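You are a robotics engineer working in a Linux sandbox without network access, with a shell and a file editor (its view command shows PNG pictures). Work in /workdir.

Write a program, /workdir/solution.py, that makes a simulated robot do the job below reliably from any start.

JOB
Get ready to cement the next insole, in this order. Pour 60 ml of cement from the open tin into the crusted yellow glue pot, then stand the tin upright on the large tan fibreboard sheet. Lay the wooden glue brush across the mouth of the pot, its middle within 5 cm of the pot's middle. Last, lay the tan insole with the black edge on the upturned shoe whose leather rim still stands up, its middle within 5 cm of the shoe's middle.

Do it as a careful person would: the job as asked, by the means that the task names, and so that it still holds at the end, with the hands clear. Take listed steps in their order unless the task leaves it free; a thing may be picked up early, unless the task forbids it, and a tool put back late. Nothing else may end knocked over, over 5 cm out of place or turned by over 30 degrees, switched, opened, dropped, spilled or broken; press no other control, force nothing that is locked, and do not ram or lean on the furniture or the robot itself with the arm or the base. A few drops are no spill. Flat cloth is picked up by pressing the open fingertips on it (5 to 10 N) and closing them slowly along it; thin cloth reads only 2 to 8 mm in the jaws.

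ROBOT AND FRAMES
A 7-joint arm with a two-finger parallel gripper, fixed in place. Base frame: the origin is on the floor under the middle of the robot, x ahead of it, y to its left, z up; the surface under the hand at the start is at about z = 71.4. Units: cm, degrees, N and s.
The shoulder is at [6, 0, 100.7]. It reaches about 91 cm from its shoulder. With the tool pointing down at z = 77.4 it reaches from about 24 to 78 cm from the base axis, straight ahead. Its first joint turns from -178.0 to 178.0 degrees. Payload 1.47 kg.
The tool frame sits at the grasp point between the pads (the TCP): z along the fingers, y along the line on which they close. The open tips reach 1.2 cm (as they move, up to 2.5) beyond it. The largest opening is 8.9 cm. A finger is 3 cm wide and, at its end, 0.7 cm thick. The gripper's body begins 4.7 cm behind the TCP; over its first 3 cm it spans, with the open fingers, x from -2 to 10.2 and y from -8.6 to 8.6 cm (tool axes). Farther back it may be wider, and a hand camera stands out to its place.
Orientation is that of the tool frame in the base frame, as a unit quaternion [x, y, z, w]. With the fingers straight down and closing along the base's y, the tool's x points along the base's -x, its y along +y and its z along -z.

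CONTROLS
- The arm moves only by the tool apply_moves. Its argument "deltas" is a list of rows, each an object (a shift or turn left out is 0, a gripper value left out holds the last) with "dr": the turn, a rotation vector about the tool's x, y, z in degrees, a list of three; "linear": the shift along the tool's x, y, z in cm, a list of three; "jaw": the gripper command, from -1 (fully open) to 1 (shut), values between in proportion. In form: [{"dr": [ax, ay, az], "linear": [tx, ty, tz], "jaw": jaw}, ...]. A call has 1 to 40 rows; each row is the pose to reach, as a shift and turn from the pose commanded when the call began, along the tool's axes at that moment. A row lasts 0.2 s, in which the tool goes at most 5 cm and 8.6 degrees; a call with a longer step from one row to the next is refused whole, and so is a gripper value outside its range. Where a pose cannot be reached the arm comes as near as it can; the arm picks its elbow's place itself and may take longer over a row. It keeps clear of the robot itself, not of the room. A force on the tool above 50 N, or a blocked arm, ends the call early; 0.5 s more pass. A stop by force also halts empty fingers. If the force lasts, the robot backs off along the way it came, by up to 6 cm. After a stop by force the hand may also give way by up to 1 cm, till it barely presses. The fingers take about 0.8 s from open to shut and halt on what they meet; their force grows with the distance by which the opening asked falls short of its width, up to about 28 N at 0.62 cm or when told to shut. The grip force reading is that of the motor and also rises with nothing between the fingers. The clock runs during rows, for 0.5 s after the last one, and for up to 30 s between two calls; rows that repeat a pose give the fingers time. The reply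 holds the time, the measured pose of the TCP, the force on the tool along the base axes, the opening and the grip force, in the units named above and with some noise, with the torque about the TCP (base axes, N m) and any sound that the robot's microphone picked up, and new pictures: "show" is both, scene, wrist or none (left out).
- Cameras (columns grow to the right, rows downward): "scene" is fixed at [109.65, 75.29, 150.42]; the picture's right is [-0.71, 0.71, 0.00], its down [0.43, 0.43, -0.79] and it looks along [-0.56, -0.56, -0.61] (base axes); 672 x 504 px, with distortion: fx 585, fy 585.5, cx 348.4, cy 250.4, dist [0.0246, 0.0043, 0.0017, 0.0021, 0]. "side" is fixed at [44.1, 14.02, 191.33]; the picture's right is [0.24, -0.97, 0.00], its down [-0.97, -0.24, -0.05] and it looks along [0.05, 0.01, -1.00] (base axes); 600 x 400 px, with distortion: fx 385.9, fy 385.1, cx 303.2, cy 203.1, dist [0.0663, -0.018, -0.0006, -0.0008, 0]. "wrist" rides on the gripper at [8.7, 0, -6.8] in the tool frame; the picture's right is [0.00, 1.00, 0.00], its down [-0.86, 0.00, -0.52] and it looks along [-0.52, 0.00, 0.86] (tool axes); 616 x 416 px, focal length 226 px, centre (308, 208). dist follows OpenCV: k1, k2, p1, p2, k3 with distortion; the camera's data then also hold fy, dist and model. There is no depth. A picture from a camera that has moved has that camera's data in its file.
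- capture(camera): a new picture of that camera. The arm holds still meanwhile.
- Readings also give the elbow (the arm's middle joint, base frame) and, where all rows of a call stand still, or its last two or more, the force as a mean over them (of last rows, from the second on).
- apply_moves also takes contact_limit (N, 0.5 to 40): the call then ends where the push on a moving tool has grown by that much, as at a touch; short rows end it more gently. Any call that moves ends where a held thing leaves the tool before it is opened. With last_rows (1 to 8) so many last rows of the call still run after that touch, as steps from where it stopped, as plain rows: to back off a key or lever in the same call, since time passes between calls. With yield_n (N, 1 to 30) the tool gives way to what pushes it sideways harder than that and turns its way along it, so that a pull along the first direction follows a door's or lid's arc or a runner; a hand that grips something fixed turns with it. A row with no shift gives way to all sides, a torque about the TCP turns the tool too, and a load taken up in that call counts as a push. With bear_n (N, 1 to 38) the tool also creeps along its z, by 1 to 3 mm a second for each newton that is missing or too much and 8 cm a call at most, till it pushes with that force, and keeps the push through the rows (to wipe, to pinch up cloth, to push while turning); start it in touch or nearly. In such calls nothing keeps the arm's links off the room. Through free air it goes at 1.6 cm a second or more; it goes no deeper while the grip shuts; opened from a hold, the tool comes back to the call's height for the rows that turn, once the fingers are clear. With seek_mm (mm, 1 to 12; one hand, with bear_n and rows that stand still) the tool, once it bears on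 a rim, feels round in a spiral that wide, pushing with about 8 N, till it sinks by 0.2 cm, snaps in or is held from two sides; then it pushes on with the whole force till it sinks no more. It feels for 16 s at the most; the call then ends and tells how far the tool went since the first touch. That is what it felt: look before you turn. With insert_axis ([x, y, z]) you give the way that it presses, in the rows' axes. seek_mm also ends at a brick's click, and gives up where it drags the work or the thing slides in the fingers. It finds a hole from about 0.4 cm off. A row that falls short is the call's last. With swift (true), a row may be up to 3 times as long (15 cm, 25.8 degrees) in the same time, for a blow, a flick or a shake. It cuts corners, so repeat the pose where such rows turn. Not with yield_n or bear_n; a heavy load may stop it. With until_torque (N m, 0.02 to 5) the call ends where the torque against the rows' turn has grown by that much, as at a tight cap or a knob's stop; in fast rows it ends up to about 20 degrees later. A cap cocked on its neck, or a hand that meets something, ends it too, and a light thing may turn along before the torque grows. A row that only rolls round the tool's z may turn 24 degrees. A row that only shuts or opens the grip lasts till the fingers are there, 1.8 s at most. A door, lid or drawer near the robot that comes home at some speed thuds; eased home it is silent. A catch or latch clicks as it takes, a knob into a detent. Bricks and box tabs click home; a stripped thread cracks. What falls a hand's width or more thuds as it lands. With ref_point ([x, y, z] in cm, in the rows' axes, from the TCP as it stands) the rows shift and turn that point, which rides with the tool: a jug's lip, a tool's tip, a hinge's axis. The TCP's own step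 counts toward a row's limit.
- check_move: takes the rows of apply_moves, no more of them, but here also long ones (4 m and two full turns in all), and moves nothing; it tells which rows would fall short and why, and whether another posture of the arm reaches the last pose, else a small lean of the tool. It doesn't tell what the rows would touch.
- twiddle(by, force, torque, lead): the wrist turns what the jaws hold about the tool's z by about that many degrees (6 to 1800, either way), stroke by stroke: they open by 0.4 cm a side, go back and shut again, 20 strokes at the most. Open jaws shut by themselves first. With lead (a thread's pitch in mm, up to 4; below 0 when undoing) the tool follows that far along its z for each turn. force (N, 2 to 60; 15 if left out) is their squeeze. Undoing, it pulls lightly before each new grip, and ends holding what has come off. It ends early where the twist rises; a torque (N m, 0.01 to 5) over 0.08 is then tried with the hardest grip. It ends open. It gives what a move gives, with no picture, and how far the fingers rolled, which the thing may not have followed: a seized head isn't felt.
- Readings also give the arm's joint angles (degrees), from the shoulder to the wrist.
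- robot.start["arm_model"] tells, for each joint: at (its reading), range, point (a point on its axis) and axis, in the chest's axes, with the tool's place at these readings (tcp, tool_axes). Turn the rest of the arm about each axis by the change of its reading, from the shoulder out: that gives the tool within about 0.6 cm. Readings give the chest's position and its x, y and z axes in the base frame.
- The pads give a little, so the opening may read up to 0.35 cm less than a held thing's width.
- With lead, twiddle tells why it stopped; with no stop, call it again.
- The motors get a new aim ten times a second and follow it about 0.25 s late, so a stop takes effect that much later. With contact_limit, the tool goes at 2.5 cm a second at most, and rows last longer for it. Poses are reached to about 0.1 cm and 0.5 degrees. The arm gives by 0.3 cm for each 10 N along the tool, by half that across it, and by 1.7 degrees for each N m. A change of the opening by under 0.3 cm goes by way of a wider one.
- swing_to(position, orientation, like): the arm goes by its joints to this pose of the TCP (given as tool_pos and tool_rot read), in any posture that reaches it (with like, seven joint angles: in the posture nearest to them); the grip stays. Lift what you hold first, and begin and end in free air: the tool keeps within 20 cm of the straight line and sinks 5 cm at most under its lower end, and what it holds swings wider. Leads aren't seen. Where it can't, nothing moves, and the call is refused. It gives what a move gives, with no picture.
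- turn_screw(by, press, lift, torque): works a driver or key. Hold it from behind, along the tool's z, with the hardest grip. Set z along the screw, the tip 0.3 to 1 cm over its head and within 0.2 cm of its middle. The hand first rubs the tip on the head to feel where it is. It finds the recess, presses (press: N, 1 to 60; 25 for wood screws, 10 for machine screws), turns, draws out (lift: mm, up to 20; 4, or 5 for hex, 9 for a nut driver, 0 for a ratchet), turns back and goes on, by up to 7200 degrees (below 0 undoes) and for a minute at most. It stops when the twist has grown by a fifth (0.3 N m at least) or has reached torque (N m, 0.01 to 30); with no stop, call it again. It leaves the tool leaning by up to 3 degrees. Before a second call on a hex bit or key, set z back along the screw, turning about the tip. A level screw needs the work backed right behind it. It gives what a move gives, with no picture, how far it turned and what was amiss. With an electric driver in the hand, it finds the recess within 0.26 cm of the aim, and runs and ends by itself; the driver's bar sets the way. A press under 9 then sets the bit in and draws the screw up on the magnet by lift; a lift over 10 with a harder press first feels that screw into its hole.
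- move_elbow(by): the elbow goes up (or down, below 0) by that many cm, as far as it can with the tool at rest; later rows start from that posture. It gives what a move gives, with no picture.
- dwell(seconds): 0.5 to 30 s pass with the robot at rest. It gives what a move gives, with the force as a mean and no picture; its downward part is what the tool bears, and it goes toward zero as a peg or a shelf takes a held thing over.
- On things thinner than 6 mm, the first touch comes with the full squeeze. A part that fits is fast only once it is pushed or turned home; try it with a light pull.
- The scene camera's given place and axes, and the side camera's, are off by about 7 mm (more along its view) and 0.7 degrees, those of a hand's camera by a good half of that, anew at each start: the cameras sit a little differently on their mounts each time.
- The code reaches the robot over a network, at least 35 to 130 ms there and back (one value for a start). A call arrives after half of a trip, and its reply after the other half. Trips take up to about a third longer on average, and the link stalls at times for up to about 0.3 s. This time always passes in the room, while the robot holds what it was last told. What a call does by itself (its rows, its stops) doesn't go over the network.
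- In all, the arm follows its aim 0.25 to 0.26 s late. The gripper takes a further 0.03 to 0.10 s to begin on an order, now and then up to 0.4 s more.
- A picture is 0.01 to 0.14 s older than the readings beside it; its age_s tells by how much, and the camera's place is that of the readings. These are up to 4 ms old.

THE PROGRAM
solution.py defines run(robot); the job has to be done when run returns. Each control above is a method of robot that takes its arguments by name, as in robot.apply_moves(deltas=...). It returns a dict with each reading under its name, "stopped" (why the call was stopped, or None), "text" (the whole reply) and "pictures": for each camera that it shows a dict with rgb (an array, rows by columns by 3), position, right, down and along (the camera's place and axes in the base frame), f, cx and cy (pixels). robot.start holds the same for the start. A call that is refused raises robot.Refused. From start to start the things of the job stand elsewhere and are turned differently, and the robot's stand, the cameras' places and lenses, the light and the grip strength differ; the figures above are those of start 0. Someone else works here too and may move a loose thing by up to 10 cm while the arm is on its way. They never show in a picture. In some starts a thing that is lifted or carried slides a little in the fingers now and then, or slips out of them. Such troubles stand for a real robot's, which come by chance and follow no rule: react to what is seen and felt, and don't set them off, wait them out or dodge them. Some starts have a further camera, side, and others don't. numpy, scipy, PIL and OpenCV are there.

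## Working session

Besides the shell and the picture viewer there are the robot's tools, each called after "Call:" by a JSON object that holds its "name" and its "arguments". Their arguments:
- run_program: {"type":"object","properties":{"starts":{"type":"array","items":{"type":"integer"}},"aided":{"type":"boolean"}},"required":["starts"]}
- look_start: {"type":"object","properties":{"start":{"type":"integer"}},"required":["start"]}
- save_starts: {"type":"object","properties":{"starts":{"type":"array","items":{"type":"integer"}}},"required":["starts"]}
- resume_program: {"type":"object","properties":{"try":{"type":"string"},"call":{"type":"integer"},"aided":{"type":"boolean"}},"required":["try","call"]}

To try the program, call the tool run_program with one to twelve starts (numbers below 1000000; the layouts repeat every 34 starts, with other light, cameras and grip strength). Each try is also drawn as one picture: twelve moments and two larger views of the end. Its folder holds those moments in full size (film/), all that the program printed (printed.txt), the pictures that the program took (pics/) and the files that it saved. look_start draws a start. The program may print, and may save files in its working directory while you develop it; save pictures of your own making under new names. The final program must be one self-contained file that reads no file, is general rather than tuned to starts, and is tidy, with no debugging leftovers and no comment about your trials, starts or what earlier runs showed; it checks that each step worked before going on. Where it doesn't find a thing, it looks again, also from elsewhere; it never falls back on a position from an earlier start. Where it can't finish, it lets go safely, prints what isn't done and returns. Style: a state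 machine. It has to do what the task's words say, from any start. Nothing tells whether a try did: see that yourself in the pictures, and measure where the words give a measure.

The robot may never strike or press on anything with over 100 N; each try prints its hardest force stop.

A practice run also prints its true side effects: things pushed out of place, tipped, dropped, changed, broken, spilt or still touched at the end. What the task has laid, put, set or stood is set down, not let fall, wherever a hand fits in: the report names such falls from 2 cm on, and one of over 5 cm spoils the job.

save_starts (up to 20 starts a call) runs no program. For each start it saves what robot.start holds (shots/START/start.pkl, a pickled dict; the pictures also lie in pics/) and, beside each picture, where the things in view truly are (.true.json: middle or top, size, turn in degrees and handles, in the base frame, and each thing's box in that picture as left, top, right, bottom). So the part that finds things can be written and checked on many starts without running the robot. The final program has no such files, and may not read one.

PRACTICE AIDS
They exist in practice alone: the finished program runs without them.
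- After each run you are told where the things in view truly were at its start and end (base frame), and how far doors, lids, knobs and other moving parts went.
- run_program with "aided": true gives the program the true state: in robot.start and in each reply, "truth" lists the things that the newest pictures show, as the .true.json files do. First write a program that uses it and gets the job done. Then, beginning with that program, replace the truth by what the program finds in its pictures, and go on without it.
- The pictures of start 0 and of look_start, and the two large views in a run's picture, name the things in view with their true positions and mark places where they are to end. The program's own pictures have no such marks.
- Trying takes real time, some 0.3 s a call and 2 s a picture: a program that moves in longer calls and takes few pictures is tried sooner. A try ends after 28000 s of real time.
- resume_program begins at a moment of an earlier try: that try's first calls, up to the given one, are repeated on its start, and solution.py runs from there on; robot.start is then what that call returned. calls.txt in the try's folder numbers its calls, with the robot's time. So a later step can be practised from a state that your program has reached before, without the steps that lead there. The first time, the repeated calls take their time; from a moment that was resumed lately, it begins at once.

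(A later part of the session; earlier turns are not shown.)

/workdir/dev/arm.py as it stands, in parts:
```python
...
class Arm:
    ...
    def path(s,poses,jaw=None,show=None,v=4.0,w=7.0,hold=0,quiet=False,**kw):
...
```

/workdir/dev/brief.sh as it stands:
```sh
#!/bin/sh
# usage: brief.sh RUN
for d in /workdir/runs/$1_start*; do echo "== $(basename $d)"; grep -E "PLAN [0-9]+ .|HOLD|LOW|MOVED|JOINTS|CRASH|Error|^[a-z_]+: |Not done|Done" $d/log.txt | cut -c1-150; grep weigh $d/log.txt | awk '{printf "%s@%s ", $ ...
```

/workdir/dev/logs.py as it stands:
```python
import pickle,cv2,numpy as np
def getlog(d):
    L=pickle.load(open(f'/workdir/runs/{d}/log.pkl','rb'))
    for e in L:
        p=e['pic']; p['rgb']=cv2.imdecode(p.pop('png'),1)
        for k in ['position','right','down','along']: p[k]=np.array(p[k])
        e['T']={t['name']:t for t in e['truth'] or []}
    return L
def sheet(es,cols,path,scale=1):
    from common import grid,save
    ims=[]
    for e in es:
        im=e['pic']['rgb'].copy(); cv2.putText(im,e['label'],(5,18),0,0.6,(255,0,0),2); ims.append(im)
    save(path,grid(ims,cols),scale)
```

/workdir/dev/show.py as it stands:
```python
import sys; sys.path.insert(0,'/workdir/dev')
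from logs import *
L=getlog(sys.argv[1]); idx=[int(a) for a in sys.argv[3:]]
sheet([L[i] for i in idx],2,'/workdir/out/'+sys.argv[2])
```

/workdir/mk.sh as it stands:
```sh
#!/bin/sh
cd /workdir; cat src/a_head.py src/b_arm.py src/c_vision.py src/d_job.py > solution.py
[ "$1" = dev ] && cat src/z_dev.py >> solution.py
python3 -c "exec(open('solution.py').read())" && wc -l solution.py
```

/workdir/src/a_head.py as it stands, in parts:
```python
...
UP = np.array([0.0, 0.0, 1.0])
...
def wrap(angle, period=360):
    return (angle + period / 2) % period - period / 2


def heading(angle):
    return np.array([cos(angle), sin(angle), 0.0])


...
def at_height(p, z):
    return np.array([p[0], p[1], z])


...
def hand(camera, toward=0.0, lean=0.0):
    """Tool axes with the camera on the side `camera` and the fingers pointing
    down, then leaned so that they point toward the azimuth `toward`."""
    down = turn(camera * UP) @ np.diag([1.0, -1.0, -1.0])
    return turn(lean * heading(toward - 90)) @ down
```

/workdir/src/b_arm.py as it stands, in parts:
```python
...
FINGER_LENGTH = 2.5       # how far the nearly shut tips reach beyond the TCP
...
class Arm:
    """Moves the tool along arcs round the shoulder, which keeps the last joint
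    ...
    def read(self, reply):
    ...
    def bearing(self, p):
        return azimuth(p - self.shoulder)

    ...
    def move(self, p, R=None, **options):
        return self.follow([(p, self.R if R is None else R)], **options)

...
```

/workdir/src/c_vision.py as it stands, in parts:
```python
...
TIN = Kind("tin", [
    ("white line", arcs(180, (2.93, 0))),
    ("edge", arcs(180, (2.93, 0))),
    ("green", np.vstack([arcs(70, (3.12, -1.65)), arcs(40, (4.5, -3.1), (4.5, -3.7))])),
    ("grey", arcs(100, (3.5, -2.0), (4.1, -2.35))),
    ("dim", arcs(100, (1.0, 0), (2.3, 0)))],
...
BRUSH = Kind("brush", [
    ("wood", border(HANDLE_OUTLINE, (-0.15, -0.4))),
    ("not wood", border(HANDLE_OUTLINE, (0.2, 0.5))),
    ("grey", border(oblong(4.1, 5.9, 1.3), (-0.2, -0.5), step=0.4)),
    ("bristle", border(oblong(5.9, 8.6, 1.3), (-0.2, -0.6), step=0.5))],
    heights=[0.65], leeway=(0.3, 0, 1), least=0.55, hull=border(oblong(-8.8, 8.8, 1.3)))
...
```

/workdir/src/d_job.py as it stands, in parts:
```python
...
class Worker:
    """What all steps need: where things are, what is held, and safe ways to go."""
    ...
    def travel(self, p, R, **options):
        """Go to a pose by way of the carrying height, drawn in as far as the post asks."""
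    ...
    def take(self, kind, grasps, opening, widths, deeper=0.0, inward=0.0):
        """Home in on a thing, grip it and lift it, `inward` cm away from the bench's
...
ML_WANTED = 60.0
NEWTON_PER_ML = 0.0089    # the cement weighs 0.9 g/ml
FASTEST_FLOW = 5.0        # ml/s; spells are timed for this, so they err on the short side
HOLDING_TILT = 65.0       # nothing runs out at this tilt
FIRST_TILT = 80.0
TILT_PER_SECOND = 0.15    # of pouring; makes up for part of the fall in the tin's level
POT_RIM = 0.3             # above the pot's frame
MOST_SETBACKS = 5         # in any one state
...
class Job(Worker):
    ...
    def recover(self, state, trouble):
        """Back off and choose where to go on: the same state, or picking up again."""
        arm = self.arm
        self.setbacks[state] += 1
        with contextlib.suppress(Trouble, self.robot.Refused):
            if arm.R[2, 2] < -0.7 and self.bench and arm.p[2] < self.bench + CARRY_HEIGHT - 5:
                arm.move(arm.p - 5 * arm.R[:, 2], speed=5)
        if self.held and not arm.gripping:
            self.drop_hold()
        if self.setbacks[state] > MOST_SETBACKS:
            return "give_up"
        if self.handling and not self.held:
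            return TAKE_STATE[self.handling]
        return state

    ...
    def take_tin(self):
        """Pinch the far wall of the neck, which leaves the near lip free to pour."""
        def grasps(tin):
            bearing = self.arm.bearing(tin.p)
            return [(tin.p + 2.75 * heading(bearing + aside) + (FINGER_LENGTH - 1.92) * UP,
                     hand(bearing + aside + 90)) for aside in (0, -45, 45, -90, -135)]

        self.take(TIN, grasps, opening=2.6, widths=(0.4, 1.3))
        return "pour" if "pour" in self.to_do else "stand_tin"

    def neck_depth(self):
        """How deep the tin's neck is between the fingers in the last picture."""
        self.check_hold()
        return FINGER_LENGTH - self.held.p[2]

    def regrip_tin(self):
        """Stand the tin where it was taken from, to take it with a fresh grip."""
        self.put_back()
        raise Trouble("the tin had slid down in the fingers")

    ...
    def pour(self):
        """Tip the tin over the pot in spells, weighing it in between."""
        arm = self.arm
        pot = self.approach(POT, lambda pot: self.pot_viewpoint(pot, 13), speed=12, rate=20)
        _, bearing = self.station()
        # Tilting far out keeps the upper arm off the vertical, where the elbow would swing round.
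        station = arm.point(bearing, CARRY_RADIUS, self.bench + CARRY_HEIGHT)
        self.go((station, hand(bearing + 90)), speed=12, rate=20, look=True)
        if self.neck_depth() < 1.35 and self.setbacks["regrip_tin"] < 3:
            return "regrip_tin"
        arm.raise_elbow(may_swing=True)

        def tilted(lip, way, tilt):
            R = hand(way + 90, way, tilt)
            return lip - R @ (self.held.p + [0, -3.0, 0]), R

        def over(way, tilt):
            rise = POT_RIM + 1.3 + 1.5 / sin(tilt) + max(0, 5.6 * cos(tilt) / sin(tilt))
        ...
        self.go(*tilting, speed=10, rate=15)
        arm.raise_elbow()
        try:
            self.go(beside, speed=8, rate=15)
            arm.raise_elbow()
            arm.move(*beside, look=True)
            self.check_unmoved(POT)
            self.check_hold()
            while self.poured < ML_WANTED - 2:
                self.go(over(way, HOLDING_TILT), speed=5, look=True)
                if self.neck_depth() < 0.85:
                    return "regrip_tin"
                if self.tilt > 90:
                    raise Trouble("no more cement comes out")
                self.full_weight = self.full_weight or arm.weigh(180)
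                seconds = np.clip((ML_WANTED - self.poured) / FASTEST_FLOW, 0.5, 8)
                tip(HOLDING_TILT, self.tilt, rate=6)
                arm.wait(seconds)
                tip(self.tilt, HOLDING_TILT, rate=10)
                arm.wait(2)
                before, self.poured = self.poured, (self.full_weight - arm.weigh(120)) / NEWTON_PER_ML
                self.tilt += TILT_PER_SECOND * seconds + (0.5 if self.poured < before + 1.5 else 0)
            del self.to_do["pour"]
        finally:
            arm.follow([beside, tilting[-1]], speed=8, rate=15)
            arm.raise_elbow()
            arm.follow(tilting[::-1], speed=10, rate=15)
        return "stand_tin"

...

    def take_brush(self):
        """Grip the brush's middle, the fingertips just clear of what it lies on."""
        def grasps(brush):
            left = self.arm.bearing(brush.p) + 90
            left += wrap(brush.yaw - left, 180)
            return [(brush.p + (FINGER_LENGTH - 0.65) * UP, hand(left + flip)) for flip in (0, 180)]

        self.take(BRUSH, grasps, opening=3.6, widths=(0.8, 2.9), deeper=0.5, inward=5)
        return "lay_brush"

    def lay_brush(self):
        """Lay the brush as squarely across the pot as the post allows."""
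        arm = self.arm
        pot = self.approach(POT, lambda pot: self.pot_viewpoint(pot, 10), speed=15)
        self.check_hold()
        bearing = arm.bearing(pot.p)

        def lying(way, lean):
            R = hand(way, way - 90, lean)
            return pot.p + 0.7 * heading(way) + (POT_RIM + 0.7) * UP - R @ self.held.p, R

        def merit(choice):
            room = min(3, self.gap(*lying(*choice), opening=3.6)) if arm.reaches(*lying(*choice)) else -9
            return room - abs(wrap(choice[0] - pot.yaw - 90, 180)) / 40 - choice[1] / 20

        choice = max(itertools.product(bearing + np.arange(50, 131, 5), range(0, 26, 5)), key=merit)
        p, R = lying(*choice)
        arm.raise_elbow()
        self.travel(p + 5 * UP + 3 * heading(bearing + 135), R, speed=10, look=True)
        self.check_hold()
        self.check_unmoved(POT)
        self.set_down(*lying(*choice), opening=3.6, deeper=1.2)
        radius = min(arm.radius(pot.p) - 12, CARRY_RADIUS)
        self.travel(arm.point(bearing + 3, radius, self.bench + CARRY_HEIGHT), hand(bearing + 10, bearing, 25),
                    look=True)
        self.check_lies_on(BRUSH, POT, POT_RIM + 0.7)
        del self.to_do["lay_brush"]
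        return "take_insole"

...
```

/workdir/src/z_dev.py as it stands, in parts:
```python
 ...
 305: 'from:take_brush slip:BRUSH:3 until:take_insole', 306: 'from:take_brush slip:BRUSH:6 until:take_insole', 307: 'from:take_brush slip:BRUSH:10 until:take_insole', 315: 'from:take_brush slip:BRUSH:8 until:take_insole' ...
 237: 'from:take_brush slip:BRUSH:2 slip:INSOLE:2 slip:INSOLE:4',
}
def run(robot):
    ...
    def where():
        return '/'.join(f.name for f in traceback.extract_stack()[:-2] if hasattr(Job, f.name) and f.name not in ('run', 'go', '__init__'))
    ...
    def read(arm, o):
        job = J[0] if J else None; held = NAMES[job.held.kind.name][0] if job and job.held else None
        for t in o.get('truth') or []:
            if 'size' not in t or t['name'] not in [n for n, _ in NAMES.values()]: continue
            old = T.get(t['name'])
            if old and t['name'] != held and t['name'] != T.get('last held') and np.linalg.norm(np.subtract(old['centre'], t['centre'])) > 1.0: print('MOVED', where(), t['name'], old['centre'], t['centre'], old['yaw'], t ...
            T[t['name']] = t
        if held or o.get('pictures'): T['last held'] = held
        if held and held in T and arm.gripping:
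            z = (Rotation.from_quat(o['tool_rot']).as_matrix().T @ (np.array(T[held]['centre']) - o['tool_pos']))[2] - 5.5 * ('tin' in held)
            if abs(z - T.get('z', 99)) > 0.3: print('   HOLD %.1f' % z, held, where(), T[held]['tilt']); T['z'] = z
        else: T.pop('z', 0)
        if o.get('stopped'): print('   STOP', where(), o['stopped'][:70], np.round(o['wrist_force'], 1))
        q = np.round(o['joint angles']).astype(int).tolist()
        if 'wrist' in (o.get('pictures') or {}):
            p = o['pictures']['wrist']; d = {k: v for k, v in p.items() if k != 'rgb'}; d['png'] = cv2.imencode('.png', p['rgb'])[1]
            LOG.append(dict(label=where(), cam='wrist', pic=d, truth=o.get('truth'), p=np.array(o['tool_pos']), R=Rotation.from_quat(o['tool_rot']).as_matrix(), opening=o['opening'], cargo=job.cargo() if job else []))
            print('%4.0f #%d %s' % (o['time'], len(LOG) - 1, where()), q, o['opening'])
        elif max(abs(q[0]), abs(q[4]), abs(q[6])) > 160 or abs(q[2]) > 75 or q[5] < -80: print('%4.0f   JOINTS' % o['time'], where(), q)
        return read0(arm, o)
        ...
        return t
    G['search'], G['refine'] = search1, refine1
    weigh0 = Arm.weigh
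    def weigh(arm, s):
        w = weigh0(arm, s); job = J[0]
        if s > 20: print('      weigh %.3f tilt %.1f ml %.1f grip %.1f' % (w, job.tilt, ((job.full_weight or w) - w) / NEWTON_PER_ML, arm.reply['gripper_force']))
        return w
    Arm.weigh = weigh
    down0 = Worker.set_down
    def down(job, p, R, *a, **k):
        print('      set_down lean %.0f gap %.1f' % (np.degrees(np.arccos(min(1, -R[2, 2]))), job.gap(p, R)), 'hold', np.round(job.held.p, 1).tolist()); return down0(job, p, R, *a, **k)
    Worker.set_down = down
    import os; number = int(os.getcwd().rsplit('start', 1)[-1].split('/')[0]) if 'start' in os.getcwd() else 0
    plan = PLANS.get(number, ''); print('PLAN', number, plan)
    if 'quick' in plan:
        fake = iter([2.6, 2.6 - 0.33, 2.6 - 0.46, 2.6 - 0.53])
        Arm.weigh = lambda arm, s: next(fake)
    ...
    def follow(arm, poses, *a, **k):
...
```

```bash
cd /workdir; dev/brief.sh 025 | grep -v JOINTS | head -90; grep -h grip runs/025*/log.txt | awk '{print $8}' | tr '\n' ' '; grep -v "^      \(refine\|weigh\)" runs/025_start315/log.txt | sed -n 17,60p | cut -c1-140
```

```text
== 025_start139
   HOLD 0.6 cement tin take_tin/take 1
   HOLD 2.3 glue brush take_brush/take 1
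   HOLD 2.0 leather-backed tan insole take_insole/take 7
Done; about 62 ml were poured.
0.0@80.0 35.9@80.0 48.8@81.2 55.5@81.9 62.0@82.3 
== 025_start141
   HOLD 0.7 cement tin take_tin/take 0
   HOLD 2.4 glue brush take_brush/take 0
   HOLD 1.8 leather-backed tan insole take_insole/take 6
Done; about 64 ml were poured.
0.0@80.0 30.1@80.0 48.0@81.2 64.3@82.1 
== 025_start146
   HOLD 0.6 cement tin take_tin/take 2
   HOLD 2.3 glue brush take_brush/take 0
   HOLD 1.8 leather-backed tan insole take_insole/take 6
Done; about 67 ml were poured.
0.0@80.0 31.1@80.0 42.9@81.2 51.3@82.1 56.1@82.6 66.8@82.8 
== 025_start168
   HOLD 8.9 cement tin take_tin/take 0
take_tin: it slipped out of the fingers
   HOLD 1.5 cement tin take_tin/take 0
regrip_tin: the tin had slid down in the fingers
   HOLD 1.4 cement tin take_tin/take 0
   HOLD 1.8 cement tin pour/approach/travel 1
   HOLD 12.6 cement tin regrip_tin/put_back/travel 1
regrip_tin: it slipped out of the fingers
   HOLD 0.7 cement tin take_tin/take 1
   HOLD 2.3 glue brush take_brush/take 0
   HOLD 2.0 leather-backed tan insole take_insole/take 6
Done; about 59 ml were poured.
0.0@80.0 36.6@80.0 52.1@81.2 58.5@81.9 
== 025_start305
PLAN 305 from:take_brush slip:BRUSH:3 until:take_insole
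   HOLD 2.4 glue brush take_brush/take 0
   HOLD 6.7 glue brush take_brush/take 2
take_brush: it slipped out of the fingers
   HOLD 2.2 glue brush take_brush/take 1
Done; about 0 ml were poured.

== 025_start306
PLAN 306 from:take_brush slip:BRUSH:6 until:take_insole
   HOLD 2.4 glue brush take_brush/take 0
   HOLD 9.8 glue brush take_brush/take 4
take_brush: it slipped out of the fingers
   HOLD 2.0 glue brush take_brush/take 5
Done; about 0 ml were poured.

== 025_start307
PLAN 307 from:take_brush slip:BRUSH:10 until:take_insole
   HOLD 2.4 glue brush take_brush/take 0
   HOLD 13.7 glue brush take_brush/take 4
take_brush: it slipped out of the fingers
   HOLD 2.1 glue brush take_brush/take 4
Done; about 0 ml were poured.

== 025_start315
PLAN 315 from:take_brush slip:BRUSH:8 until:take_insole
   HOLD 2.3 glue brush take_brush/take 0
   HOLD 11.1 glue brush take_brush/take 90
take_brush: it slipped out of the fingers
      search brush fit 0.57 err [0.9, -0.2, -1.2] yaw 4 LOW 0s
      search brush fit 0.48 err [5.9, 5.8, -1.0] yaw -95 LOW 0s
      search brush fit 0.48 err [-1.5, 9.5, -0.1] yaw -88 LOW 0s
      search brush fit 0.48 err [-1.2, 9.3, -0.7] yaw -91 LOW 0s
take_brush: the brush does not stay in one place
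      search brush fit 0.48 err [3.2, 5.7, -0.5] yaw -83 LOW 0s
      search brush fit 0.48 err [4.2, 4.9, -0.8] yaw -95 LOW 0s
      search brush fit 0.48 err [4.1, 4.9, -0.7] yaw -96 LOW 0s
take_brush: the brush does not stay in one place
      search brush fit 0.48 err [3.1, 5.7, -0.4] yaw -82 LOW 0s
      search brush fit 0.48 err [-0.8, 8.9, -0.6] yaw -98 LOW 0s
      search brush fit 0.48 err [5.8, 5.9, -0.7] yaw -95 LOW 0s
take_brush: the brush does not stay in one place
      search brush fit 0.48 err [3.1, 5.7, -0.5] yaw -82 LOW 0s
      search brush fit 0.48 err [3.3, 5.6, -0.6] yaw -83 LOW 0s
      search brush fit 0.48 err [-1.4, 9.5, -0.3] yaw -89 LOW 0s
take_brush: the brush does not stay in one place
      search brush fit 0.48 err [5.8, 5.9, -0.8] yaw -95 LOW 0s
      search brush fit 0.48 err [5.8, 6.0, -0.7] yaw -96 LOW 0s
      search brush fit 0.48 err [5.8, 6.0, -0.7] yaw -96 LOW 0s
take_brush: the brush does not stay in one place
Not done: pour 60 ml of cement into the pot; stand the tin on the fibreboard sheet; lay the brush across the pot; lay the insole on the shoe.

21.6 22.1 21.7 22.1 22.3 22.2 22.0 21.5 21.6 25.5 24.7 24.6 24.7 24.6 24.6 force the  held  27.7 27.6 28.0 27.8   62 #8 take_brush/take/approach/travel [40, -13, 3, 145, 1, 48, -93] 8.88
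      search brush fit 0.88 err [-0.0, 0.1, -0.1] yaw -0  0s
  65 #9 take_brush/take [40, 2, 3, 150, 0, 28, -91] 3.68
      search brush fit 0.70 err [0.0, 0.1, 0.0] yaw 0  0s
   STOP take_brush/take stopped in row 9: the force on the tool changed by as much as was aske [0.  0.  0.7]
   HOLD 2.3 glue brush take_brush/take 0
   HOLD 11.1 glue brush take_brush/take 90
take_brush: it slipped out of the fingers
  83 #10 take_brush/take/approach/travel [38, -11, 4, 118, 1, 73, -93] 8.86
      search brush fit 0.57 err [0.9, -0.2, -1.2] yaw 4 LOW 0s
  87 #11 take_brush/take/approach/find/travel [30, -31, 0, 138, 0, 73, -80] 8.86
  89 #12 take_brush/take/approach/find/travel [36, -31, 4, 138, 2, 73, -82] 8.86
  91 #13 take_brush/take/approach/find/travel [42, -32, 9, 138, 5, 73, -85] 8.86
      search brush fit 0.60 err [0.6, 0.1, -0.6] yaw 4  1s
  96 #14 take_brush/take/approach/travel [39, -1, 3, 132, 0, 49, -103] 8.86
      search brush fit 0.61 err [1.1, -0.4, -0.8] yaw 3  0s
  99 #15 take_brush/take [38, 12, 3, 137, -1, 31, -103] 3.59
      search brush fit 0.48 err [5.9, 5.8, -1.0] yaw -95 LOW 0s
 104 #16 take_brush/take/find/travel [31, -30, -2, 138, -1, 73, -79] 3.59
 106 #17 take_brush/take/find/travel [37, -31, 3, 138, 1, 73, -81] 3.59
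 109 #18 take_brush/take/find/travel [44, -31, 8, 138, 4, 73, -84] 3.59
      search brush fit 0.60 err [0.5, 0.1, -0.3] yaw 4  1s
 113 #19 take_brush/take/approach/travel [40, -2, 1, 133, 0, 49, -103] 8.84
      search brush fit 0.61 err [1.0, -0.3, -0.7] yaw 3  0s
 116 #20 take_brush/take [39, 11, 2, 137, 0, 32, -104] 3.67
      search brush fit 0.48 err [-1.5, 9.5, -0.1] yaw -88 LOW 0s
 121 #21 take_brush/take/find/travel [31, -31, -2, 139, -1, 72, -79] 3.67
 124 #22 take_brush/take/find/travel [37, -31, 3, 138, 2, 73, -81] 3.67
 126 #23 take_brush/take/find/travel [43, -31, 8, 138, 4, 73, -84] 3.67
      search brush fit 0.60 err [0.5, 0.1, -0.5] yaw 4  1s
 130 #24 take_brush/take/approach/travel [40, -2, 2, 133, 0, 49, -103] 8.85
      search brush fit 0.61 err [1.1, -0.3, -0.7] yaw 3  0s
 133 #25 take_brush/take [39, 12, 2, 137, -1, 32, -103] 3.68
      search brush fit 0.48 err [-1.2, 9.3, -0.7] yaw -91 LOW 0s
 138 #26 take_brush/take/find/travel [31, -32, -2, 139, -1, 72, -79] 3.68
 140 #27 take_brush/take/find/travel [37, -31, 3, 138, 2, 73, -82] 3.68
 143 #28 take_brush/take/find/travel [43, -31, 8, 138, 4, 73, -84] 3.68
      search brush fit 0.60 err [0.6, 0.1, -0.5] yaw 4  1s
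take_brush: the brush does not stay in one place
 147 #29 take_brush/take/approach/travel [40, -2, 1, 132, 0, 49, -104] 8.9
      search brush fit 0.60 err [1.1, -0.3, -0.8] yaw 4  0s
 150 #30 take_brush/take [40, 12, 2, 137, -1, 32, -103] 3.61
      search brush fit 0.48 err [3.2, 5.7, -0.5] yaw -83 LOW 0s
 155 #31 take_brush/take/find/travel [31, -31, -2, 138, -1, 72, -79] 3.61
```

```bash
cd /workdir; sed -n 10,60p runs/025_start168/log.txt | grep -v "search" | cut -c1-120; python3 dev/show.py 025_start315 b315.png 10 15 ; cat > dev/flow2.py <<'E'
import numpy as np,glob,re,os
from scipy.optimize import minimize
D=[]
for d in sorted(glob.glob('/workdir/runs/021_start1*')+glob.glob('/workdir/runs/02[4-9]_*')):
    t=open(d+'/log.txt').read(); w=re.findall(r'weigh ([\d.]+) tilt ([\d.]+) ml ([-\d.]+)',t); le=re.findall(r'lean ([\d.]+) for 6 s',t)
    if not w or d.endswith('024_start139'): continue
    w=np.array(w,float); hold=np.full(len(w)-1,6.) if int(os.path.basename(d)[:3])<25 else np.clip((60-w[:-1,2])/5,.5,8)
    D.append((os.path.basename(d),np.array(le,float) if le else w[1:,1],hold,(2.631-w[1:,0])/.0089))
n=len(D); m=max(len(x[1]) for x in D); pad=lambda k:np.array([np.r_[x[k],np.full(m-len(x[k]),x[k][-1])] for x in D]); TH,H,Y=pad(1),pad(2),pad(3); ok=np.array([np.arange(m)<len(x[1]) for x in D])
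def sim(TH,g):
    th0,s,k,p,extra=g; V=np.zeros(TH.shape[:-1]); out=[]
    for j in range(m):
        th=TH[...,j]
        for x,dt in [(th-x,1/6) for x in np.arange(11.5,0,-1)]+[(th,(H[:,j]+extra)/30)]*30+[(th-x,.1) for x in np.arange(.5,12,1)]:
            E=np.maximum(s*(x-th0)-V,0); V=V+np.minimum(E*.5,dt*k*(E/40)**p)
        out.append(V)
    return np.stack(out,-1)
def nll(g,so,st,sw,show=False):
    S=sim(np.array([TH]+[TH+.2*np.eye(m)[j] for j in range(m)]),g); J=(S[1:]-S[0])/.2; L=0
    for i in range(n):
        q=ok[i].sum(); A=J[:q,i,:q].T; C=A@(so**2+st**2*np.eye(q))@A.T+sw**2*np.eye(q); r=(Y-S[0])[i,:q]
        L+=.5*r@np.linalg.solve(C,r)+.5*np.linalg.slogdet(C)[1]
        if show: print(D[i][0],np.round(r,1).tolist())
    return L
if __name__=='__main__':
  for p,t0 in ((1,73.6),(2,72),(3,70)):
    f=minimize(lambda x:nll([x[0],x[1],np.exp(x[2]),p,x[3]],*x[4:]),[t0,8.3,1,1.5,.5,.4,2],method='L-BFGS-B',bounds=[(60,79),(5,12),(-5,4),(0,15),(0.05,2),(0.02,2),(1,5)])
    print(p,np.round(f.x,2).tolist(),'nll %.1f'%f.fun)
    if p==2: x=f.x; nll([x[0],x[1],np.exp(x[2]),p,x[3]],*x[4:],True)
E
OMP_NUM_THREADS=1 python3 dev/flow2.py
```

```text
  62 #8 take_tin/take/approach/travel [-6, -2, -13, 117, -1, 64, -89] 8.9
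  65 #9 take_tin/take [-7, 6, -13, 126, 2, 48, -92] 2.56
   HOLD 8.9 cement tin take_tin/take 0
   STOP take_tin/take stopped in row 10: the held thing left the tool; the commanded pose is [0.2 0.  0.1]
  74 #10 take_tin/take [-7, 2, -13, 122, 0, 55, -90] 0.02
take_tin: it slipped out of the fingers
  76 #11 take_tin/take/approach/travel [-7, -3, -13, 105, 0, 78, -90] 8.85
  80 #12 take_tin/take/approach/find/travel [-15, -32, -14, 138, -8, 74, -72] 8.85
  83 #13 take_tin/take/approach/find/travel [-9, -31, -10, 138, -5, 73, -75] 8.85
  85 #14 take_tin/take/approach/find/travel [-2, -32, -6, 138, -3, 73, -77] 8.85
  89 #15 take_tin/take/approach/travel [-6, 4, -15, 112, 1, 65, -91] 8.85
  93 #16 take_tin/take [-7, 10, -15, 121, 3, 49, -92] 2.59
   HOLD 1.5 cement tin take_tin/take 0
 103 #17 take_tin/take [-7, 5, -14, 115, 2, 61, -91] 0.78
      refine tin fit 0.53 err [-0.1, -0.1, 0.1] yaw 0
 110 #18 pour/approach/travel [28, 0, 21, 117, 0, 62, -88] 0.78
 114 #19 pour [42, 38, 23, 68, -14, 78, -82] 0.78
      refine tin fit 0.51 err [0.1, -0.1, 0.1] yaw 0
      depth 1.10
      set_down lean 0 gap 46.8 hold [-0.0, -2.6, 1.4]
   STOP regrip_tin/put_back/set_down stopped in row 9: the force on the tool changed by as much as was aske [ 0.4  0.5 -
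regrip_tin: the tin had slid down in the fingers
 138 #20 take_tin/take/approach/travel [-11, 4, -10, 111, 1, 66, -90] 8.85
 141 #21 take_tin/take [-12, 10, -10, 120, 2, 50, -92] 2.62
   HOLD 1.4 cement tin take_tin/take 0
 151 #22 take_tin/take [-12, 5, -10, 114, 1, 61, -91] 0.82
      refine tin fit 0.51 err [-0.1, -0.1, 0.1] yaw 0
   HOLD 1.8 cement tin pour/approach/travel 1
 158 #23 pour/approach/travel [24, 1, 25, 117, -1, 62, -87] 0.82
 162 #24 pour [40, 38, 27, 68, -16, 77, -81] 0.82
      refine tin fit 0.52 err [-0.0, -0.2, -0.0] yaw 0
      depth 0.43
   HOLD 12.6 cement tin regrip_tin/put_back/travel 1
   STOP regrip_tin/put_back/travel stopped in row 37: the held thing left the tool; the commanded pose is [-0.6 -1.1 -1.
1 [73.06, 8.01, 0.91, 6.1, 0.46, 0.66, 1.71] nll 117.5
2 [70.23, 7.88, 0.07, 6.38, 0.47, 0.53, 2.19] nll 116.7
021_start123 [-5.3, -4.6, -7.4]
021_start127 [-2.5, -0.1, -3.2]
021_start128 [-4.8, -2.7, -1.2]
021_start129 [-1.2, 1.0, -4.5]
021_start130 [3.1, -4.9, -10.2]
021_start131 [5.7, 2.1, 7.4]
021_start132 [-1.6, 4.7]
021_start133 [0.9, -4.2, -4.5]
021_start134 [-3.4, 6.6]
024_start138 [8.9, 8.5, 7.5]
024_start140 [-2.1, -2.4, -5.5]
024_start142 [2.0, -2.9, 2.8]
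024_start143 [-4.3, -1.3, 3.8]
024_start151 [0.9, 3.5, 4.6]
024_start168 [5.2, 8.1]
024_start170 [1.9, 1.5, 5.1]
024_start179 [-6.2, -7.6, -3.8]
025_start139 [4.1, 1.6, -0.4, 0.1]
025_start141 [-3.8, -2.3, 4.8]
025_start146 [-0.2, -4.7, -6.2, -7.9, -1.8]
025_start168 [2.3, 2.5, 0.7]
3 [67.44, 7.86, -1.25, 6.4, 0.47, 0.48, 2.32] nll 116.6
```

View /workdir/out/b315.png

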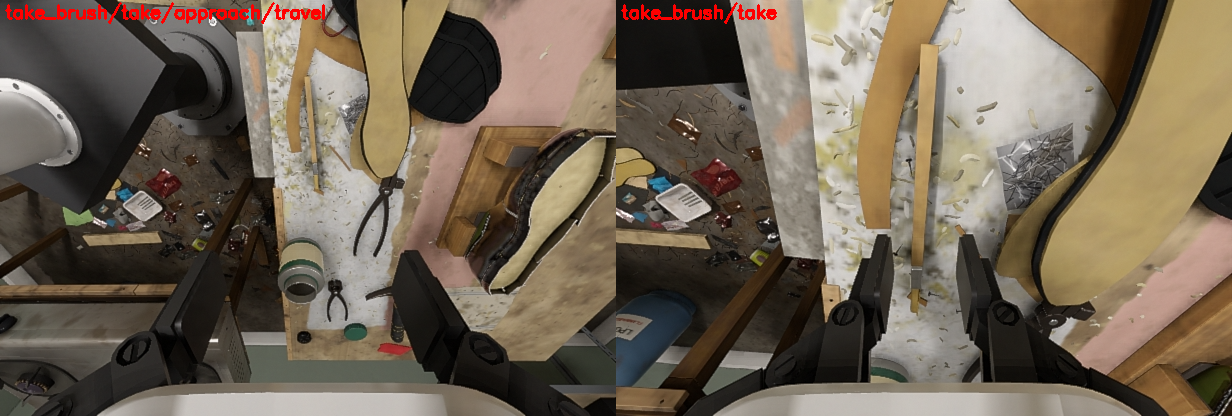

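```bash
cd /workdir; cat > dev/policy5.py <<'E'
import numpy as np,sys
from scipy.optimize import differential_evolution
N=1200; G=np.array([(73.06,8.01,np.exp(.91),1,6.1,.66,1.7),(70.23,7.88,np.exp(.07),2,6.4,.53,2.2),(67.44,7.86,np.exp(-1.25),3,6.4,.48,2.3),(73.63,8.39,np.exp(.8)*2,1,1,.5,1.6)]); th0,s,k,p,extra,st,sw=G[np.arange(N)%4].T
r=np.random.default_rng(1); off=r.normal(0,.55,N); sag0=-r.uniform(2,4.5,N)*(r.random(N)<.12); bias=r.normal(0,1.3,N); SW=r.random((12,N))<.08; EN=r.normal(0,1,(12,N))*st; WN=r.normal(0,1,(12,N))*sw; k=k*np.exp(r.normal(0,.1,N))
def spell(V,th,hold):
    for x,dt in [(th-x,1/3) for x in np.arange(11,0,-2)]+[(th,(hold+extra)/14)]*14+[(th-x,.2) for x in np.arange(1,12,2)]:
        E=np.maximum(s*(x-th0)-V,0); V=V+np.minimum(E*.5,dt*k*(E/40)**p)
    return V
def run(policy,x):
    V=np.zeros(N); P=np.zeros(N); sag=sag0.copy(); n=np.zeros(N); top=np.zeros(N); g=policy(x); th,hold,stop=next(g); on=np.ones(N,bool)
    for i in range(12):
        on&=(P<stop)&(th<=90); 
        if not on.any(): break
        sag=np.where(SW[i],0,sag); V=np.where(on,spell(V,th+off+sag+EN[i],hold),V); n+=on; top=np.where(on,np.maximum(top,th),top)
        b=P; P=np.where(on,V+bias+WN[i],P); th,hold,stop=g.send((P,P-b))
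    return V,n,top
def C(x):
    t,most,a,stop,c,c0=x; t=np.full(N,t); P=np.zeros(N)
    while 1:
        sec=np.clip((60-P)/a,0.5,most)
        P,got=yield t,sec,stop; t=t+c*sec+c0*(got<1.5)
def E(x):
    t,most,a,stop,frac,g,hi=x; t=np.full(N,t); P=np.zeros(N)
    while 1:
        sec=np.clip((60-P)/a,0.5,most)
        P,got=yield t,sec,stop; t=t+np.clip(frac*(60-P)-g*got,-1,hi)
def F(x):
    t,H,stop,frac,g,hi=x; t=np.full(N,t); P=np.zeros(N)
    while 1:
        P,got=yield t,H,stop; t=t+np.clip(frac*(60-P)-g*got,-1,hi)
def show(f,x):
    V,n,top=run(f,x); print(f.__name__,np.round(x,3).tolist(),'%.1f±%.1f >5: %.1f%% >8: %.1f%% n%.1f top %.1f/%.1f'%(V.mean(),V.std(),100*(abs(V-60)>5).mean(),100*(abs(V-60)>8).mean(),n.mean(),top.mean(),np.percentile(top,99)),[round(V[i::4].mean(),1) for i in range(4)],flush=True)
def cost(x,f):
    V,n,top=run(f,x); return np.mean((V-60)**4)**.25+.2*n.mean()+.04*top.mean()
if __name__=='__main__':
    show(C,[80,8,5,58,.15,.5])
    for f,b in ((C,[(77,82),(3,14),(2,9),(54,60),(0,.3),(0,1.5)]),(E,[(77,82),(3,14),(2,9),(54,60),(0,.25),(0,.2),(1,4)]),(F,[(77,82),(0.5,10),(54,60),(0,.25),(0,.2),(1,4)])):
        show(f,differential_evolution(cost,b,args=(f,),maxiter=22,popsize=8,seed=0,polish=False).x)
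E
time OMP_NUM_THREADS=1 python3 dev/policy5.py
```

```text
C [80.0, 8.0, 5.0, 58.0, 0.15, 0.5] 61.1±2.9 >5: 10.6% >8: 1.2% n3.9 top 82.4/85.7 [np.float64(61.4), np.float64(61.3), np.float64(61.4), np.float64(60.3)]
C [80.147, 13.186, 4.084, 57.543, 0.058, 0.22] 59.6±2.6 >5: 6.1% >8: 0.5% n4.3 top 81.5/84.5 [np.float64(59.9), np.float64(60.0), np.float64(59.8), np.float64(58.7)]
E [81.931, 11.023, 5.843, 57.571, 0.091, 0.105, 1.225] 59.5±2.5 >5: 4.2% >8: 0.0% n3.7 top 82.2/85.5 [np.float64(59.7), np.float64(59.5), np.float64(59.8), np.float64(59.1)]
F [81.692, 1.206, 57.423, 0.087, 0.109, 2.644] 59.6±2.7 >5: 5.9% >8: 0.2% n4.8 top 82.6/86.7 [np.float64(59.6), np.float64(59.5), np.float64(59.4), np.float64(60.1)]
real	0m38.205s
user	0m38.111s
sys	0m0.068s
```

```bash
cd /workdir; cat > /tmp/p6.py <<'E'
exec(open('/workdir/dev/policy5.py').read().split("if __name__")[0])
for x in [(81,10,6,57.5,.1,.1,1.5),(81,10,6,57.5,.1,.1,1.2),(80.5,10,6,57.5,.1,.1,1.5),(81,10,6,58,.1,.1,1.5),(81,10,6,57.5,.08,.08,1.5),(81,10,6,57.5,.1,.08,1.5)]: show(E,x)
E
OMP_NUM_THREADS=1 python3 /tmp/p6.py | cut -c1-110; python3 - <<'E'
s=open('/workdir/src/d_job.py').read()
s=s.replace('''FASTEST_FLOW = 5.0        # ml/s; spells are timed for this, so they err on the short side
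HOLDING_TILT = 65.0       # nothing runs out at this tilt
FIRST_TILT = 80.0
TILT_PER_SECOND = 0.15    # of pouring; makes up for part of the fall in the tin's level
''','''FASTEST_FLOW = 6.0        # ml/s; spells are timed for this, so they err on the short side
HOLDING_TILT = 65.0       # nothing runs out at this tilt
FIRST_TILT = 81.0
TILT_PER_ML = 0.1         # for each ml that is missing beyond what the last spell gave
''')
s=s.replace("while self.poured < ML_WANTED - 2:","while self.poured < ML_WANTED - 2.5:")
s=s.replace('''                seconds = np.clip((ML_WANTED - self.poured) / FASTEST_FLOW, 0.5, 8)
''','').replace("arm.wait(seconds)","arm.wait(max(0.5, (ML_WANTED - self.poured) / FASTEST_FLOW))")
s=s.replace('''                self.tilt += TILT_PER_SECOND * seconds + (0.5 if self.poured < before + 1.5 else 0)
''','''                missing, given = ML_WANTED - self.poured, self.poured - before
                self.tilt += np.clip(TILT_PER_ML * (missing - given), -1, 1.5)
''')
s=s.replace('''        self.take(TIN, grasps, opening=2.6, widths=(0.4, 1.3))
''','''        self.take(TIN, grasps, opening=2.6, widths=(0.4, 1.3))
        if self.hangs_loose():
            return "regrip_tin"
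''')
s=s.replace('''    def regrip_tin(self):''','''    def hangs_loose(self):
        """Whether the tin has slid so far that a fresh grip is worth trying."""
        return self.neck_depth() < 1.35 and self.setbacks["regrip_tin"] < MOST_SETBACKS - 1

    def regrip_tin(self):''')
s=s.replace('''        if self.neck_depth() < 1.35 and self.setbacks["regrip_tin"] < 3:
''','''        if self.hangs_loose():
''')
s=s.replace('''            return "give_up"
        if self.handling''','''            return "give_up"
        if state == "take_brush" and not self.held and not isinstance(trouble, Slipped):
            return "stroke_brush"
        if self.handling''')
s=s.replace('''    def lay_brush(self):''','''    def stroke_brush(self):
        """Draw the fingers across just above the brush, which lays it flat should it
        stand on its edge."""
        brush = self.things[BRUSH]
        left = self.brush_side(brush)
        R, inward = hand(left), heading(left - 90)
        ferrule = at_height(brush.p + 4.5 * heading(brush.yaw), self.bench + 1.5 + FINGER_LENGTH)
        self.travel(ferrule - 3.5 * inward + 4 * UP, R, opening=0.5)
        self.arm.follow([(ferrule - 3.5 * inward, R), (ferrule + 1.5 * inward, R)], speed=2, touch=3)
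        self.arm.move(self.arm.p + 5 * UP, speed=5)
        return "take_brush"

    def lay_brush(self):''')
s=s.replace('''    def take_brush(self):
        """Grip the brush's middle, the fingertips just clear of what it lies on."""
        def grasps(brush):
            left = self.arm.bearing(brush.p) + 90
            left += wrap(brush.yaw - left, 180)
            return [(brush.p + (FINGER_LENGTH - 0.65) * UP, hand(left + flip)) for flip in (0, 180)]
''','''    def brush_side(self, brush):
        """Of the two directions along the brush, the one to the arm's left."""
        left = self.arm.bearing(brush.p) + 90
        return left + wrap(brush.yaw - left, 180)

    def take_brush(self):
        """Grip the brush's middle, the fingertips just clear of what it lies on."""
        def grasps(brush):
            p = brush.p + (FINGER_LENGTH - 0.65) * UP
            return [(p, hand(self.brush_side(brush) + flip)) for flip in (0, 180)]
''')
open('/workdir/src/d_job.py','w').write(s)
s=open('/workdir/src/z_dev.py').read()
s=s.replace(" 237: 'from"," 349: 'from:take_brush slip:BRUSH:8 until:take_insole', 383: 'from:take_brush slip:BRUSH:7 until:take_insole', 319: 'from:take_brush slip:BRUSH:8 slip:BRUSH:9 until:take_insole',\n 237: 'from")
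s=s.replace("forces = [","forces = [")
s=s.replace("    down0 = Worker.set_down","""    wait0 = Arm.wait
    def wait(arm, s):
        o = wait0(arm, s)
        if 2 != s < 30: print('      spell %.1f s lean %.2f j6 %.0f' % (s, np.degrees(np.arccos(-arm.R[2, 2])), o['joint angles'][5]))
        if s == 30: print('        f30', o['mean force'][2])
        return o
    Arm.wait = wait
    down0 = Worker.set_down""")
s=s.replace("or q[5] < -80","or q[5] < -90")
open('/workdir/src/z_dev.py','w').write(s)
E
./mk.sh dev
```

```text
E [81.0, 10.0, 6.0, 57.5, 0.1, 0.1, 1.5] 59.2±2.6 >5: 6.0% >8: 0.2% n4.7 top 81.7/85.6 [np.float64(59.5), np.f
E [81.0, 10.0, 6.0, 57.5, 0.1, 0.1, 1.2] 59.2±2.6 >5: 6.1% >8: 0.3% n4.8 top 81.7/85.6 [np.float64(59.5), np.f
E [80.5, 10.0, 6.0, 57.5, 0.1, 0.1, 1.5] 59.2±2.7 >5: 6.7% >8: 0.5% n5.2 top 81.6/85.6 [np.float64(59.5), np.f
E [81.0, 10.0, 6.0, 58.0, 0.1, 0.1, 1.5] 59.5±2.6 >5: 5.3% >8: 0.2% n4.9 top 81.7/85.6 [np.float64(59.8), np.f
E [81.0, 10.0, 6.0, 57.5, 0.08, 0.08, 1.5] 59.1±2.6 >5: 6.2% >8: 0.2% n4.9 top 81.6/85.5 [np.float64(59.3), np
E [81.0, 10.0, 6.0, 57.5, 0.1, 0.08, 1.5] 59.4±2.6 >5: 5.8% >8: 0.3% n4.5 top 81.8/85.7 [np.float64(59.7), np.
1184 solution.py
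```

Call:
{"name": "run_program", "arguments": {"starts": [315,349,383,319], "aided": true}}

```text
start 315: the program ran to its end; ended at 130 s after 36 calls; force stops 0; side effects: none; picture: runs/026_start315/film.png
truly, at the start (base frame, cm): cement tin middle [54.3, 9.1, 77.5], turned 10.0 degrees; yellow glue pot middle [13.5, 53.5, 75.3], turned -75.0 degrees; tan fibreboard sheet middle [2.7, 67.3, 72.1], turned -45.0 degrees; glue brush middle [32.9, 24.9, 72.4], turned -45.0 degrees; leather-backed tan insole middle [40.0, 40.1, 75.3], turned -30.0 degrees; cemented black shoe middle [68.5, 44.6, 78.4], turned 135.0 degrees; fibreboard chip middle [45.7, 22.3, 72.1], turned -45.0 degrees; lasting pincers middle [57.7, 26.8, 72.7], turned 127.0 degrees; fibreboard sliver middle [43.7, 29.4, 72.1], turned -45.0 degrees; lasting pincers handle middle [57.8, 28.6, 72.6], turned to 3.9 degrees (shut 0.0, open 32.0); short fibreboard strip middle [47.6, 32.5, 72.1], turned -45.0 degrees; cemented shoe right side margin middle [62.2, 45.4, 83.8], turned to 72.0 degrees (shut 0.0, open 72.0); cemented shoe right waist margin middle [68.2, 41.6, 83.6], turned to 72.0 degrees (shut 0.0, open 72.0); cemented shoe right quarter margin middle [72.5, 36.6, 83.6], turned to 72.0 degrees (shut 0.0, open 72.0); packet of tacks middle [40.1, 36.0, 72.3], turned -17.0 degrees; plain tan insole middle [40.5, 41.4, 74.3], turned -57.0 degrees
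truly, at the end (base frame, cm): cement tin middle [54.3, 9.1, 77.5], turned 10.0 degrees; yellow glue pot middle [13.5, 53.5, 75.3], turned -75.0 degrees; tan fibreboard sheet middle [2.7, 67.3, 72.1], turned -45.0 degrees; glue brush middle [12.8, 53.8, 79.0], turned -4.0 degrees; leather-backed tan insole middle [40.0, 40.1, 75.3], turned -30.0 degrees; cemented black shoe middle [68.5, 44.6, 78.4], turned 135.0 degrees; red wire end middle [15.8, 45.7, 72.1], turned -45.0 degrees; blue lighter middle [21.4, 44.8, 72.5], turned -25.0 degrees; lighter button middle [24.2, 42.8, 72.6], slid to -0.0 (shut 0.0, open 0.4); clear plastic bag middle [22.3, 53.8, 73.2]; bent red copper wire middle [28.9, 42.4, 72.3], turned -44.0 degrees; curved fibreboard strip middle [31.7, 32.3, 72.2], turned -45.0 degrees; black 28 cm right-foot rubber sole middle [39.1, 46.5, 74.6], turned 9.0 degrees; taupe leather offcut middle [25.0, 64.1, 72.2], turned -45.0 degrees; black 28 cm right-foot rubber sole middle [38.2, 48.9, 73.0], turned 11.0 degrees; wide fibreboard strip middle [37.8, 40.4, 72.1], turned -45.0 degrees
truly, parts that move: lasting pincers handle turns from 0 (shut) to 32 (open) degrees: 3.9 at the start, 3.9 to 3.9 on the way, 3.9 at the end; cemented shoe right side margin turns from 0 (shut) to 72 (open) degrees: 72 at the start, 72 to 72 on the way, 72 at the end; cemented shoe right waist margin turns from 0 (shut) to 72 (open) degrees: 72 at the start, 72 to 72 on the way, 72 at the end; cemented shoe right quarter margin turns from 0 (shut) to 72 (open) degrees: 72 at the start, 72 to 72 on the way, 72 at the end; lighter button slides from 0 (shut) to 4 (open) mm: -0 at the start, -0 to -0 on the way, -0 at the end; left stove knob turns from 0 (shut) to 150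 (open) degrees: 0 at the start, 0 to 0 on the way, 0 at the end; tack pulling nippers handle turns from 0 (shut) to 32 (open) degrees: 4 at the start, 4 to 4 on the way, 4 at the end

start 349: the program ran to its end; ended at 123 s after 36 calls; force stops 0; side effects: none; picture: runs/026_start349/film.png
truly, at the start (base frame, cm): cement tin middle [54.3, 9.1, 77.5], turned 10.0 degrees; yellow glue pot middle [13.6, 53.5, 75.3], turned -75.0 degrees; tan fibreboard sheet middle [2.7, 67.3, 72.1], turned -45.0 degrees; glue brush middle [32.9, 24.9, 72.4], turned -45.0 degrees; leather-backed tan insole middle [40.0, 40.0, 75.3], turned -30.0 degrees; cemented black shoe middle [68.6, 44.5, 78.4], turned 135.0 degrees; red wire end middle [15.8, 45.7, 72.1], turned -45.0 degrees; blue lighter middle [21.4, 44.8, 72.5], turned -25.0 degrees; clear plastic bag middle [22.3, 53.8, 73.2]; lighter button middle [24.2, 42.8, 72.6], slid to -0.0 (shut 0.0, open 0.4); bent red copper wire middle [29.0, 42.4, 72.3], turned -44.0 degrees; taupe leather offcut middle [25.0, 64.1, 72.2], turned -45.0 degrees; curved fibreboard strip middle [31.7, 32.3, 72.2], turned -45.0 degrees; black 28 cm right-foot rubber sole middle [39.1, 46.4, 74.6], turned 9.0 degrees; black 28 cm right-foot rubber sole middle [38.3, 48.9, 73.0], turned 11.0 degrees; pink foam offcut middle [27.5, 66.7, 72.1], turned -45.0 degrees
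truly, at the end (base frame, cm): cement tin middle [54.3, 9.1, 77.5], turned 10.0 degrees; yellow glue pot middle [13.6, 53.5, 75.3], turned -75.0 degrees; tan fibreboard sheet middle [2.7, 67.3, 72.1], turned -45.0 degrees; glue brush middle [13.0, 53.9, 79.0], turned -10.0 degrees; leather-backed tan insole middle [40.0, 40.0, 75.3], turned -30.0 degrees; cemented black shoe middle [68.6, 44.5, 78.4], turned 135.0 degrees; red wire end middle [15.8, 45.7, 72.1], turned -45.0 degrees; blue lighter middle [21.4, 44.8, 72.5], turned -25.0 degrees; lighter button middle [24.2, 42.8, 72.6], slid to -0.0 (shut 0.0, open 0.4); clear plastic bag middle [22.3, 53.8, 73.2]; bent red copper wire middle [29.0, 42.4, 72.3], turned -44.0 degrees; curved fibreboard strip middle [31.7, 32.4, 72.2], turned -45.0 degrees; black 28 cm right-foot rubber sole middle [39.1, 46.4, 74.6], turned 9.0 degrees; taupe leather offcut middle [25.0, 64.1, 72.2], turned -45.0 degrees; black 28 cm right-foot rubber sole middle [38.3, 48.9, 73.0], turned 11.0 degrees; wide fibreboard strip middle [37.8, 40.4, 72.1], turned -45.0 degrees
truly, parts that move: lighter button slides from 0 (shut) to 4 (open) mm: -0 at the start, -0 to -0 on the way, -0 at the end; lasting pincers handle turns from 0 (shut) to 32 (open) degrees: 3.9 at the start, 3.9 to 3.9 on the way, 3.9 at the end; left stove knob turns from 0 (shut) to 150 (open) degrees: 0 at the start, 0 to 0 on the way, 0 at the end; tack pulling nippers handle turns from 0 (shut) to 32 (open) degrees: 4 at the start, 4 to 4 on the way, 4 at the end

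start 383: the program ran to its end; ended at 131 s after 39 calls; force stops 0; side effects: none; picture: runs/026_start383/film.png
truly, at the start (base frame, cm): cement tin middle [54.3, 9.1, 77.5], turned 10.0 degrees; yellow glue pot middle [13.6, 53.5, 75.3], turned -75.0 degrees; tan fibreboard sheet middle [2.7, 67.3, 72.1], turned -45.0 degrees; glue brush middle [32.9, 24.9, 72.4], turned -45.0 degrees; leather-backed tan insole middle [40.0, 40.0, 75.3], turned -30.0 degrees; cemented black shoe middle [68.6, 44.5, 78.4], turned 135.0 degrees
truly, at the end (base frame, cm): cement tin middle [54.3, 9.1, 77.5], turned 10.0 degrees; yellow glue pot middle [13.6, 53.5, 75.3], turned -75.0 degrees; tan fibreboard sheet middle [2.7, 67.3, 72.1], turned -45.0 degrees; glue brush middle [12.1, 53.9, 79.0], turned -4.0 degrees; leather-backed tan insole middle [40.0, 40.0, 75.3], turned -30.0 degrees; cemented black shoe middle [68.6, 44.5, 78.4], turned 135.0 degrees; red wire end middle [15.8, 45.7, 72.1], turned -45.0 degrees; blue lighter middle [21.4, 44.8, 72.5], turned -25.0 degrees; lighter button middle [24.2, 42.8, 72.6], slid to -0.0 (shut 0.0, open 0.4); clear plastic bag middle [22.3, 53.8, 73.2]; bent red copper wire middle [29.0, 42.4, 72.3], turned -44.0 degrees; curved fibreboard strip middle [31.7, 32.3, 72.2], turned -45.0 degrees; black 28 cm right-foot rubber sole middle [39.1, 46.4, 74.6], turned 9.0 degrees; taupe leather offcut middle [25.0, 64.1, 72.2], turned -45.0 degrees; black 28 cm right-foot rubber sole middle [38.3, 48.9, 73.0], turned 11.0 degrees; wide fibreboard strip middle [37.8, 40.3, 72.1], turned -45.0 degrees
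truly, parts that move: lighter button slides from 0 (shut) to 4 (open) mm: -0 at the start, -0 to -0 on the way, -0 at the end; cemented shoe right side margin turns from 0 (shut) to 72 (open) degrees: 72 at the start, 72 to 72 on the way, 72 at the end; lasting pincers handle turns from 0 (shut) to 32 (open) degrees: 3.9 at the start, 3.9 to 3.9 on the way, 3.9 at the end; left stove knob turns from 0 (shut) to 150 (open) degrees: 0 at the start, 0 to 0 on the way, 0 at the end; tack pulling nippers handle turns from 0 (shut) to 32 (open) degrees: 4 at the start, 4 to 4 on the way, 4 at the end

start 319: the program ran to its end; ended at 168 s after 54 calls; force stops 0; side effects: none; picture: runs/026_start319/film.png
truly, at the start (base frame, cm): cement tin middle [56.6, 10.7, 77.5], turned -149.0 degrees; yellow glue pot middle [13.5, 53.5, 75.3], turned -75.0 degrees; tan fibreboard sheet middle [2.7, 67.3, 72.1], turned -45.0 degrees; glue brush middle [32.9, 24.9, 72.4], turned -45.0 degrees; leather-backed tan insole middle [40.0, 40.1, 75.3], turned -30.0 degrees; cemented black shoe middle [68.5, 44.6, 78.4], turned 135.0 degrees; red wire end middle [15.8, 45.7, 72.1], turned -45.0 degrees; clear plastic bag middle [22.3, 53.8, 73.2]; blue lighter middle [21.4, 44.8, 72.5], turned -25.0 degrees; bent red copper wire middle [28.9, 42.4, 72.3], turned -44.0 degrees; taupe leather offcut middle [25.0, 64.1, 72.2], turned -45.0 degrees; black 28 cm right-foot rubber sole middle [39.1, 46.5, 74.6], turned 9.0 degrees; pink foam offcut middle [27.5, 66.7, 72.1], turned -45.0 degrees; black 28 cm right-foot rubber sole middle [38.2, 48.9, 73.0], turned 11.0 degrees; black leather vamp middle [33.9, 59.4, 72.1], turned -45.0 degrees; black leather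 quarter middle [17.7, 75.1, 72.1], turned -45.0 degrees
truly, at the end (base frame, cm): cement tin middle [56.6, 10.7, 77.5], turned -149.0 degrees; yellow glue pot middle [13.5, 53.5, 75.3], turned -75.0 degrees; tan fibreboard sheet middle [2.7, 67.3, 72.1], turned -45.0 degrees; glue brush middle [12.0, 53.8, 79.0], turned -2.0 degrees; leather-backed tan insole middle [40.0, 40.1, 75.3], turned -30.0 degrees; cemented black shoe middle [68.5, 44.6, 78.4], turned 135.0 degrees; red wire end middle [15.8, 45.7, 72.1], turned -45.0 degrees; blue lighter middle [21.4, 44.8, 72.5], turned -25.0 degrees; lighter button middle [24.2, 42.8, 72.6], slid to -0.0 (shut 0.0, open 0.4); clear plastic bag middle [22.3, 53.8, 73.2]; bent red copper wire middle [28.9, 42.4, 72.3], turned -44.0 degrees; curved fibreboard strip middle [31.6, 31.8, 72.2], turned -48.0 degrees; black 28 cm right-foot rubber sole middle [39.1, 46.4, 74.6], turned 9.0 degrees; taupe leather offcut middle [25.0, 64.1, 72.2], turned -45.0 degrees; black 28 cm right-foot rubber sole middle [38.2, 48.9, 73.0], turned 11.0 degrees; wide fibreboard strip middle [37.8, 40.3, 72.1], turned -45.0 degrees
truly, parts that move: lighter button slides from 0 (shut) to 4 (open) mm: -0 at the start, -0 to -0 on the way, -0 at the end; cemented shoe right toe margin turns from 0 (shut) to 72 (open) degrees: 72 at the start, 72 to 72 on the way, 72 at the end; lasting pincers handle turns from 0 (shut) to 32 (open) degrees: 3.9 at the start, 3.8 to 3.9 on the way, 3.8 at the end; left stove knob turns from 0 (shut) to 150 (open) degrees: 0 at the start, 0 to 0 on the way, 0 at the end; cemented shoe right side margin turns from 0 (shut) to 72 (open) degrees: 72 at the start, 72 to 72 on the way, 72 at the end; tack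 pulling nippers handle turns from 0 (shut) to 32 (open) degrees: 4 at the start, 4 to 4 on the way, 4 at the end; cemented shoe toe tip margin turns from 0 (shut) to 72 (open) degrees: 72 at the start, 72 to 72 on the way, 72 at the end
```

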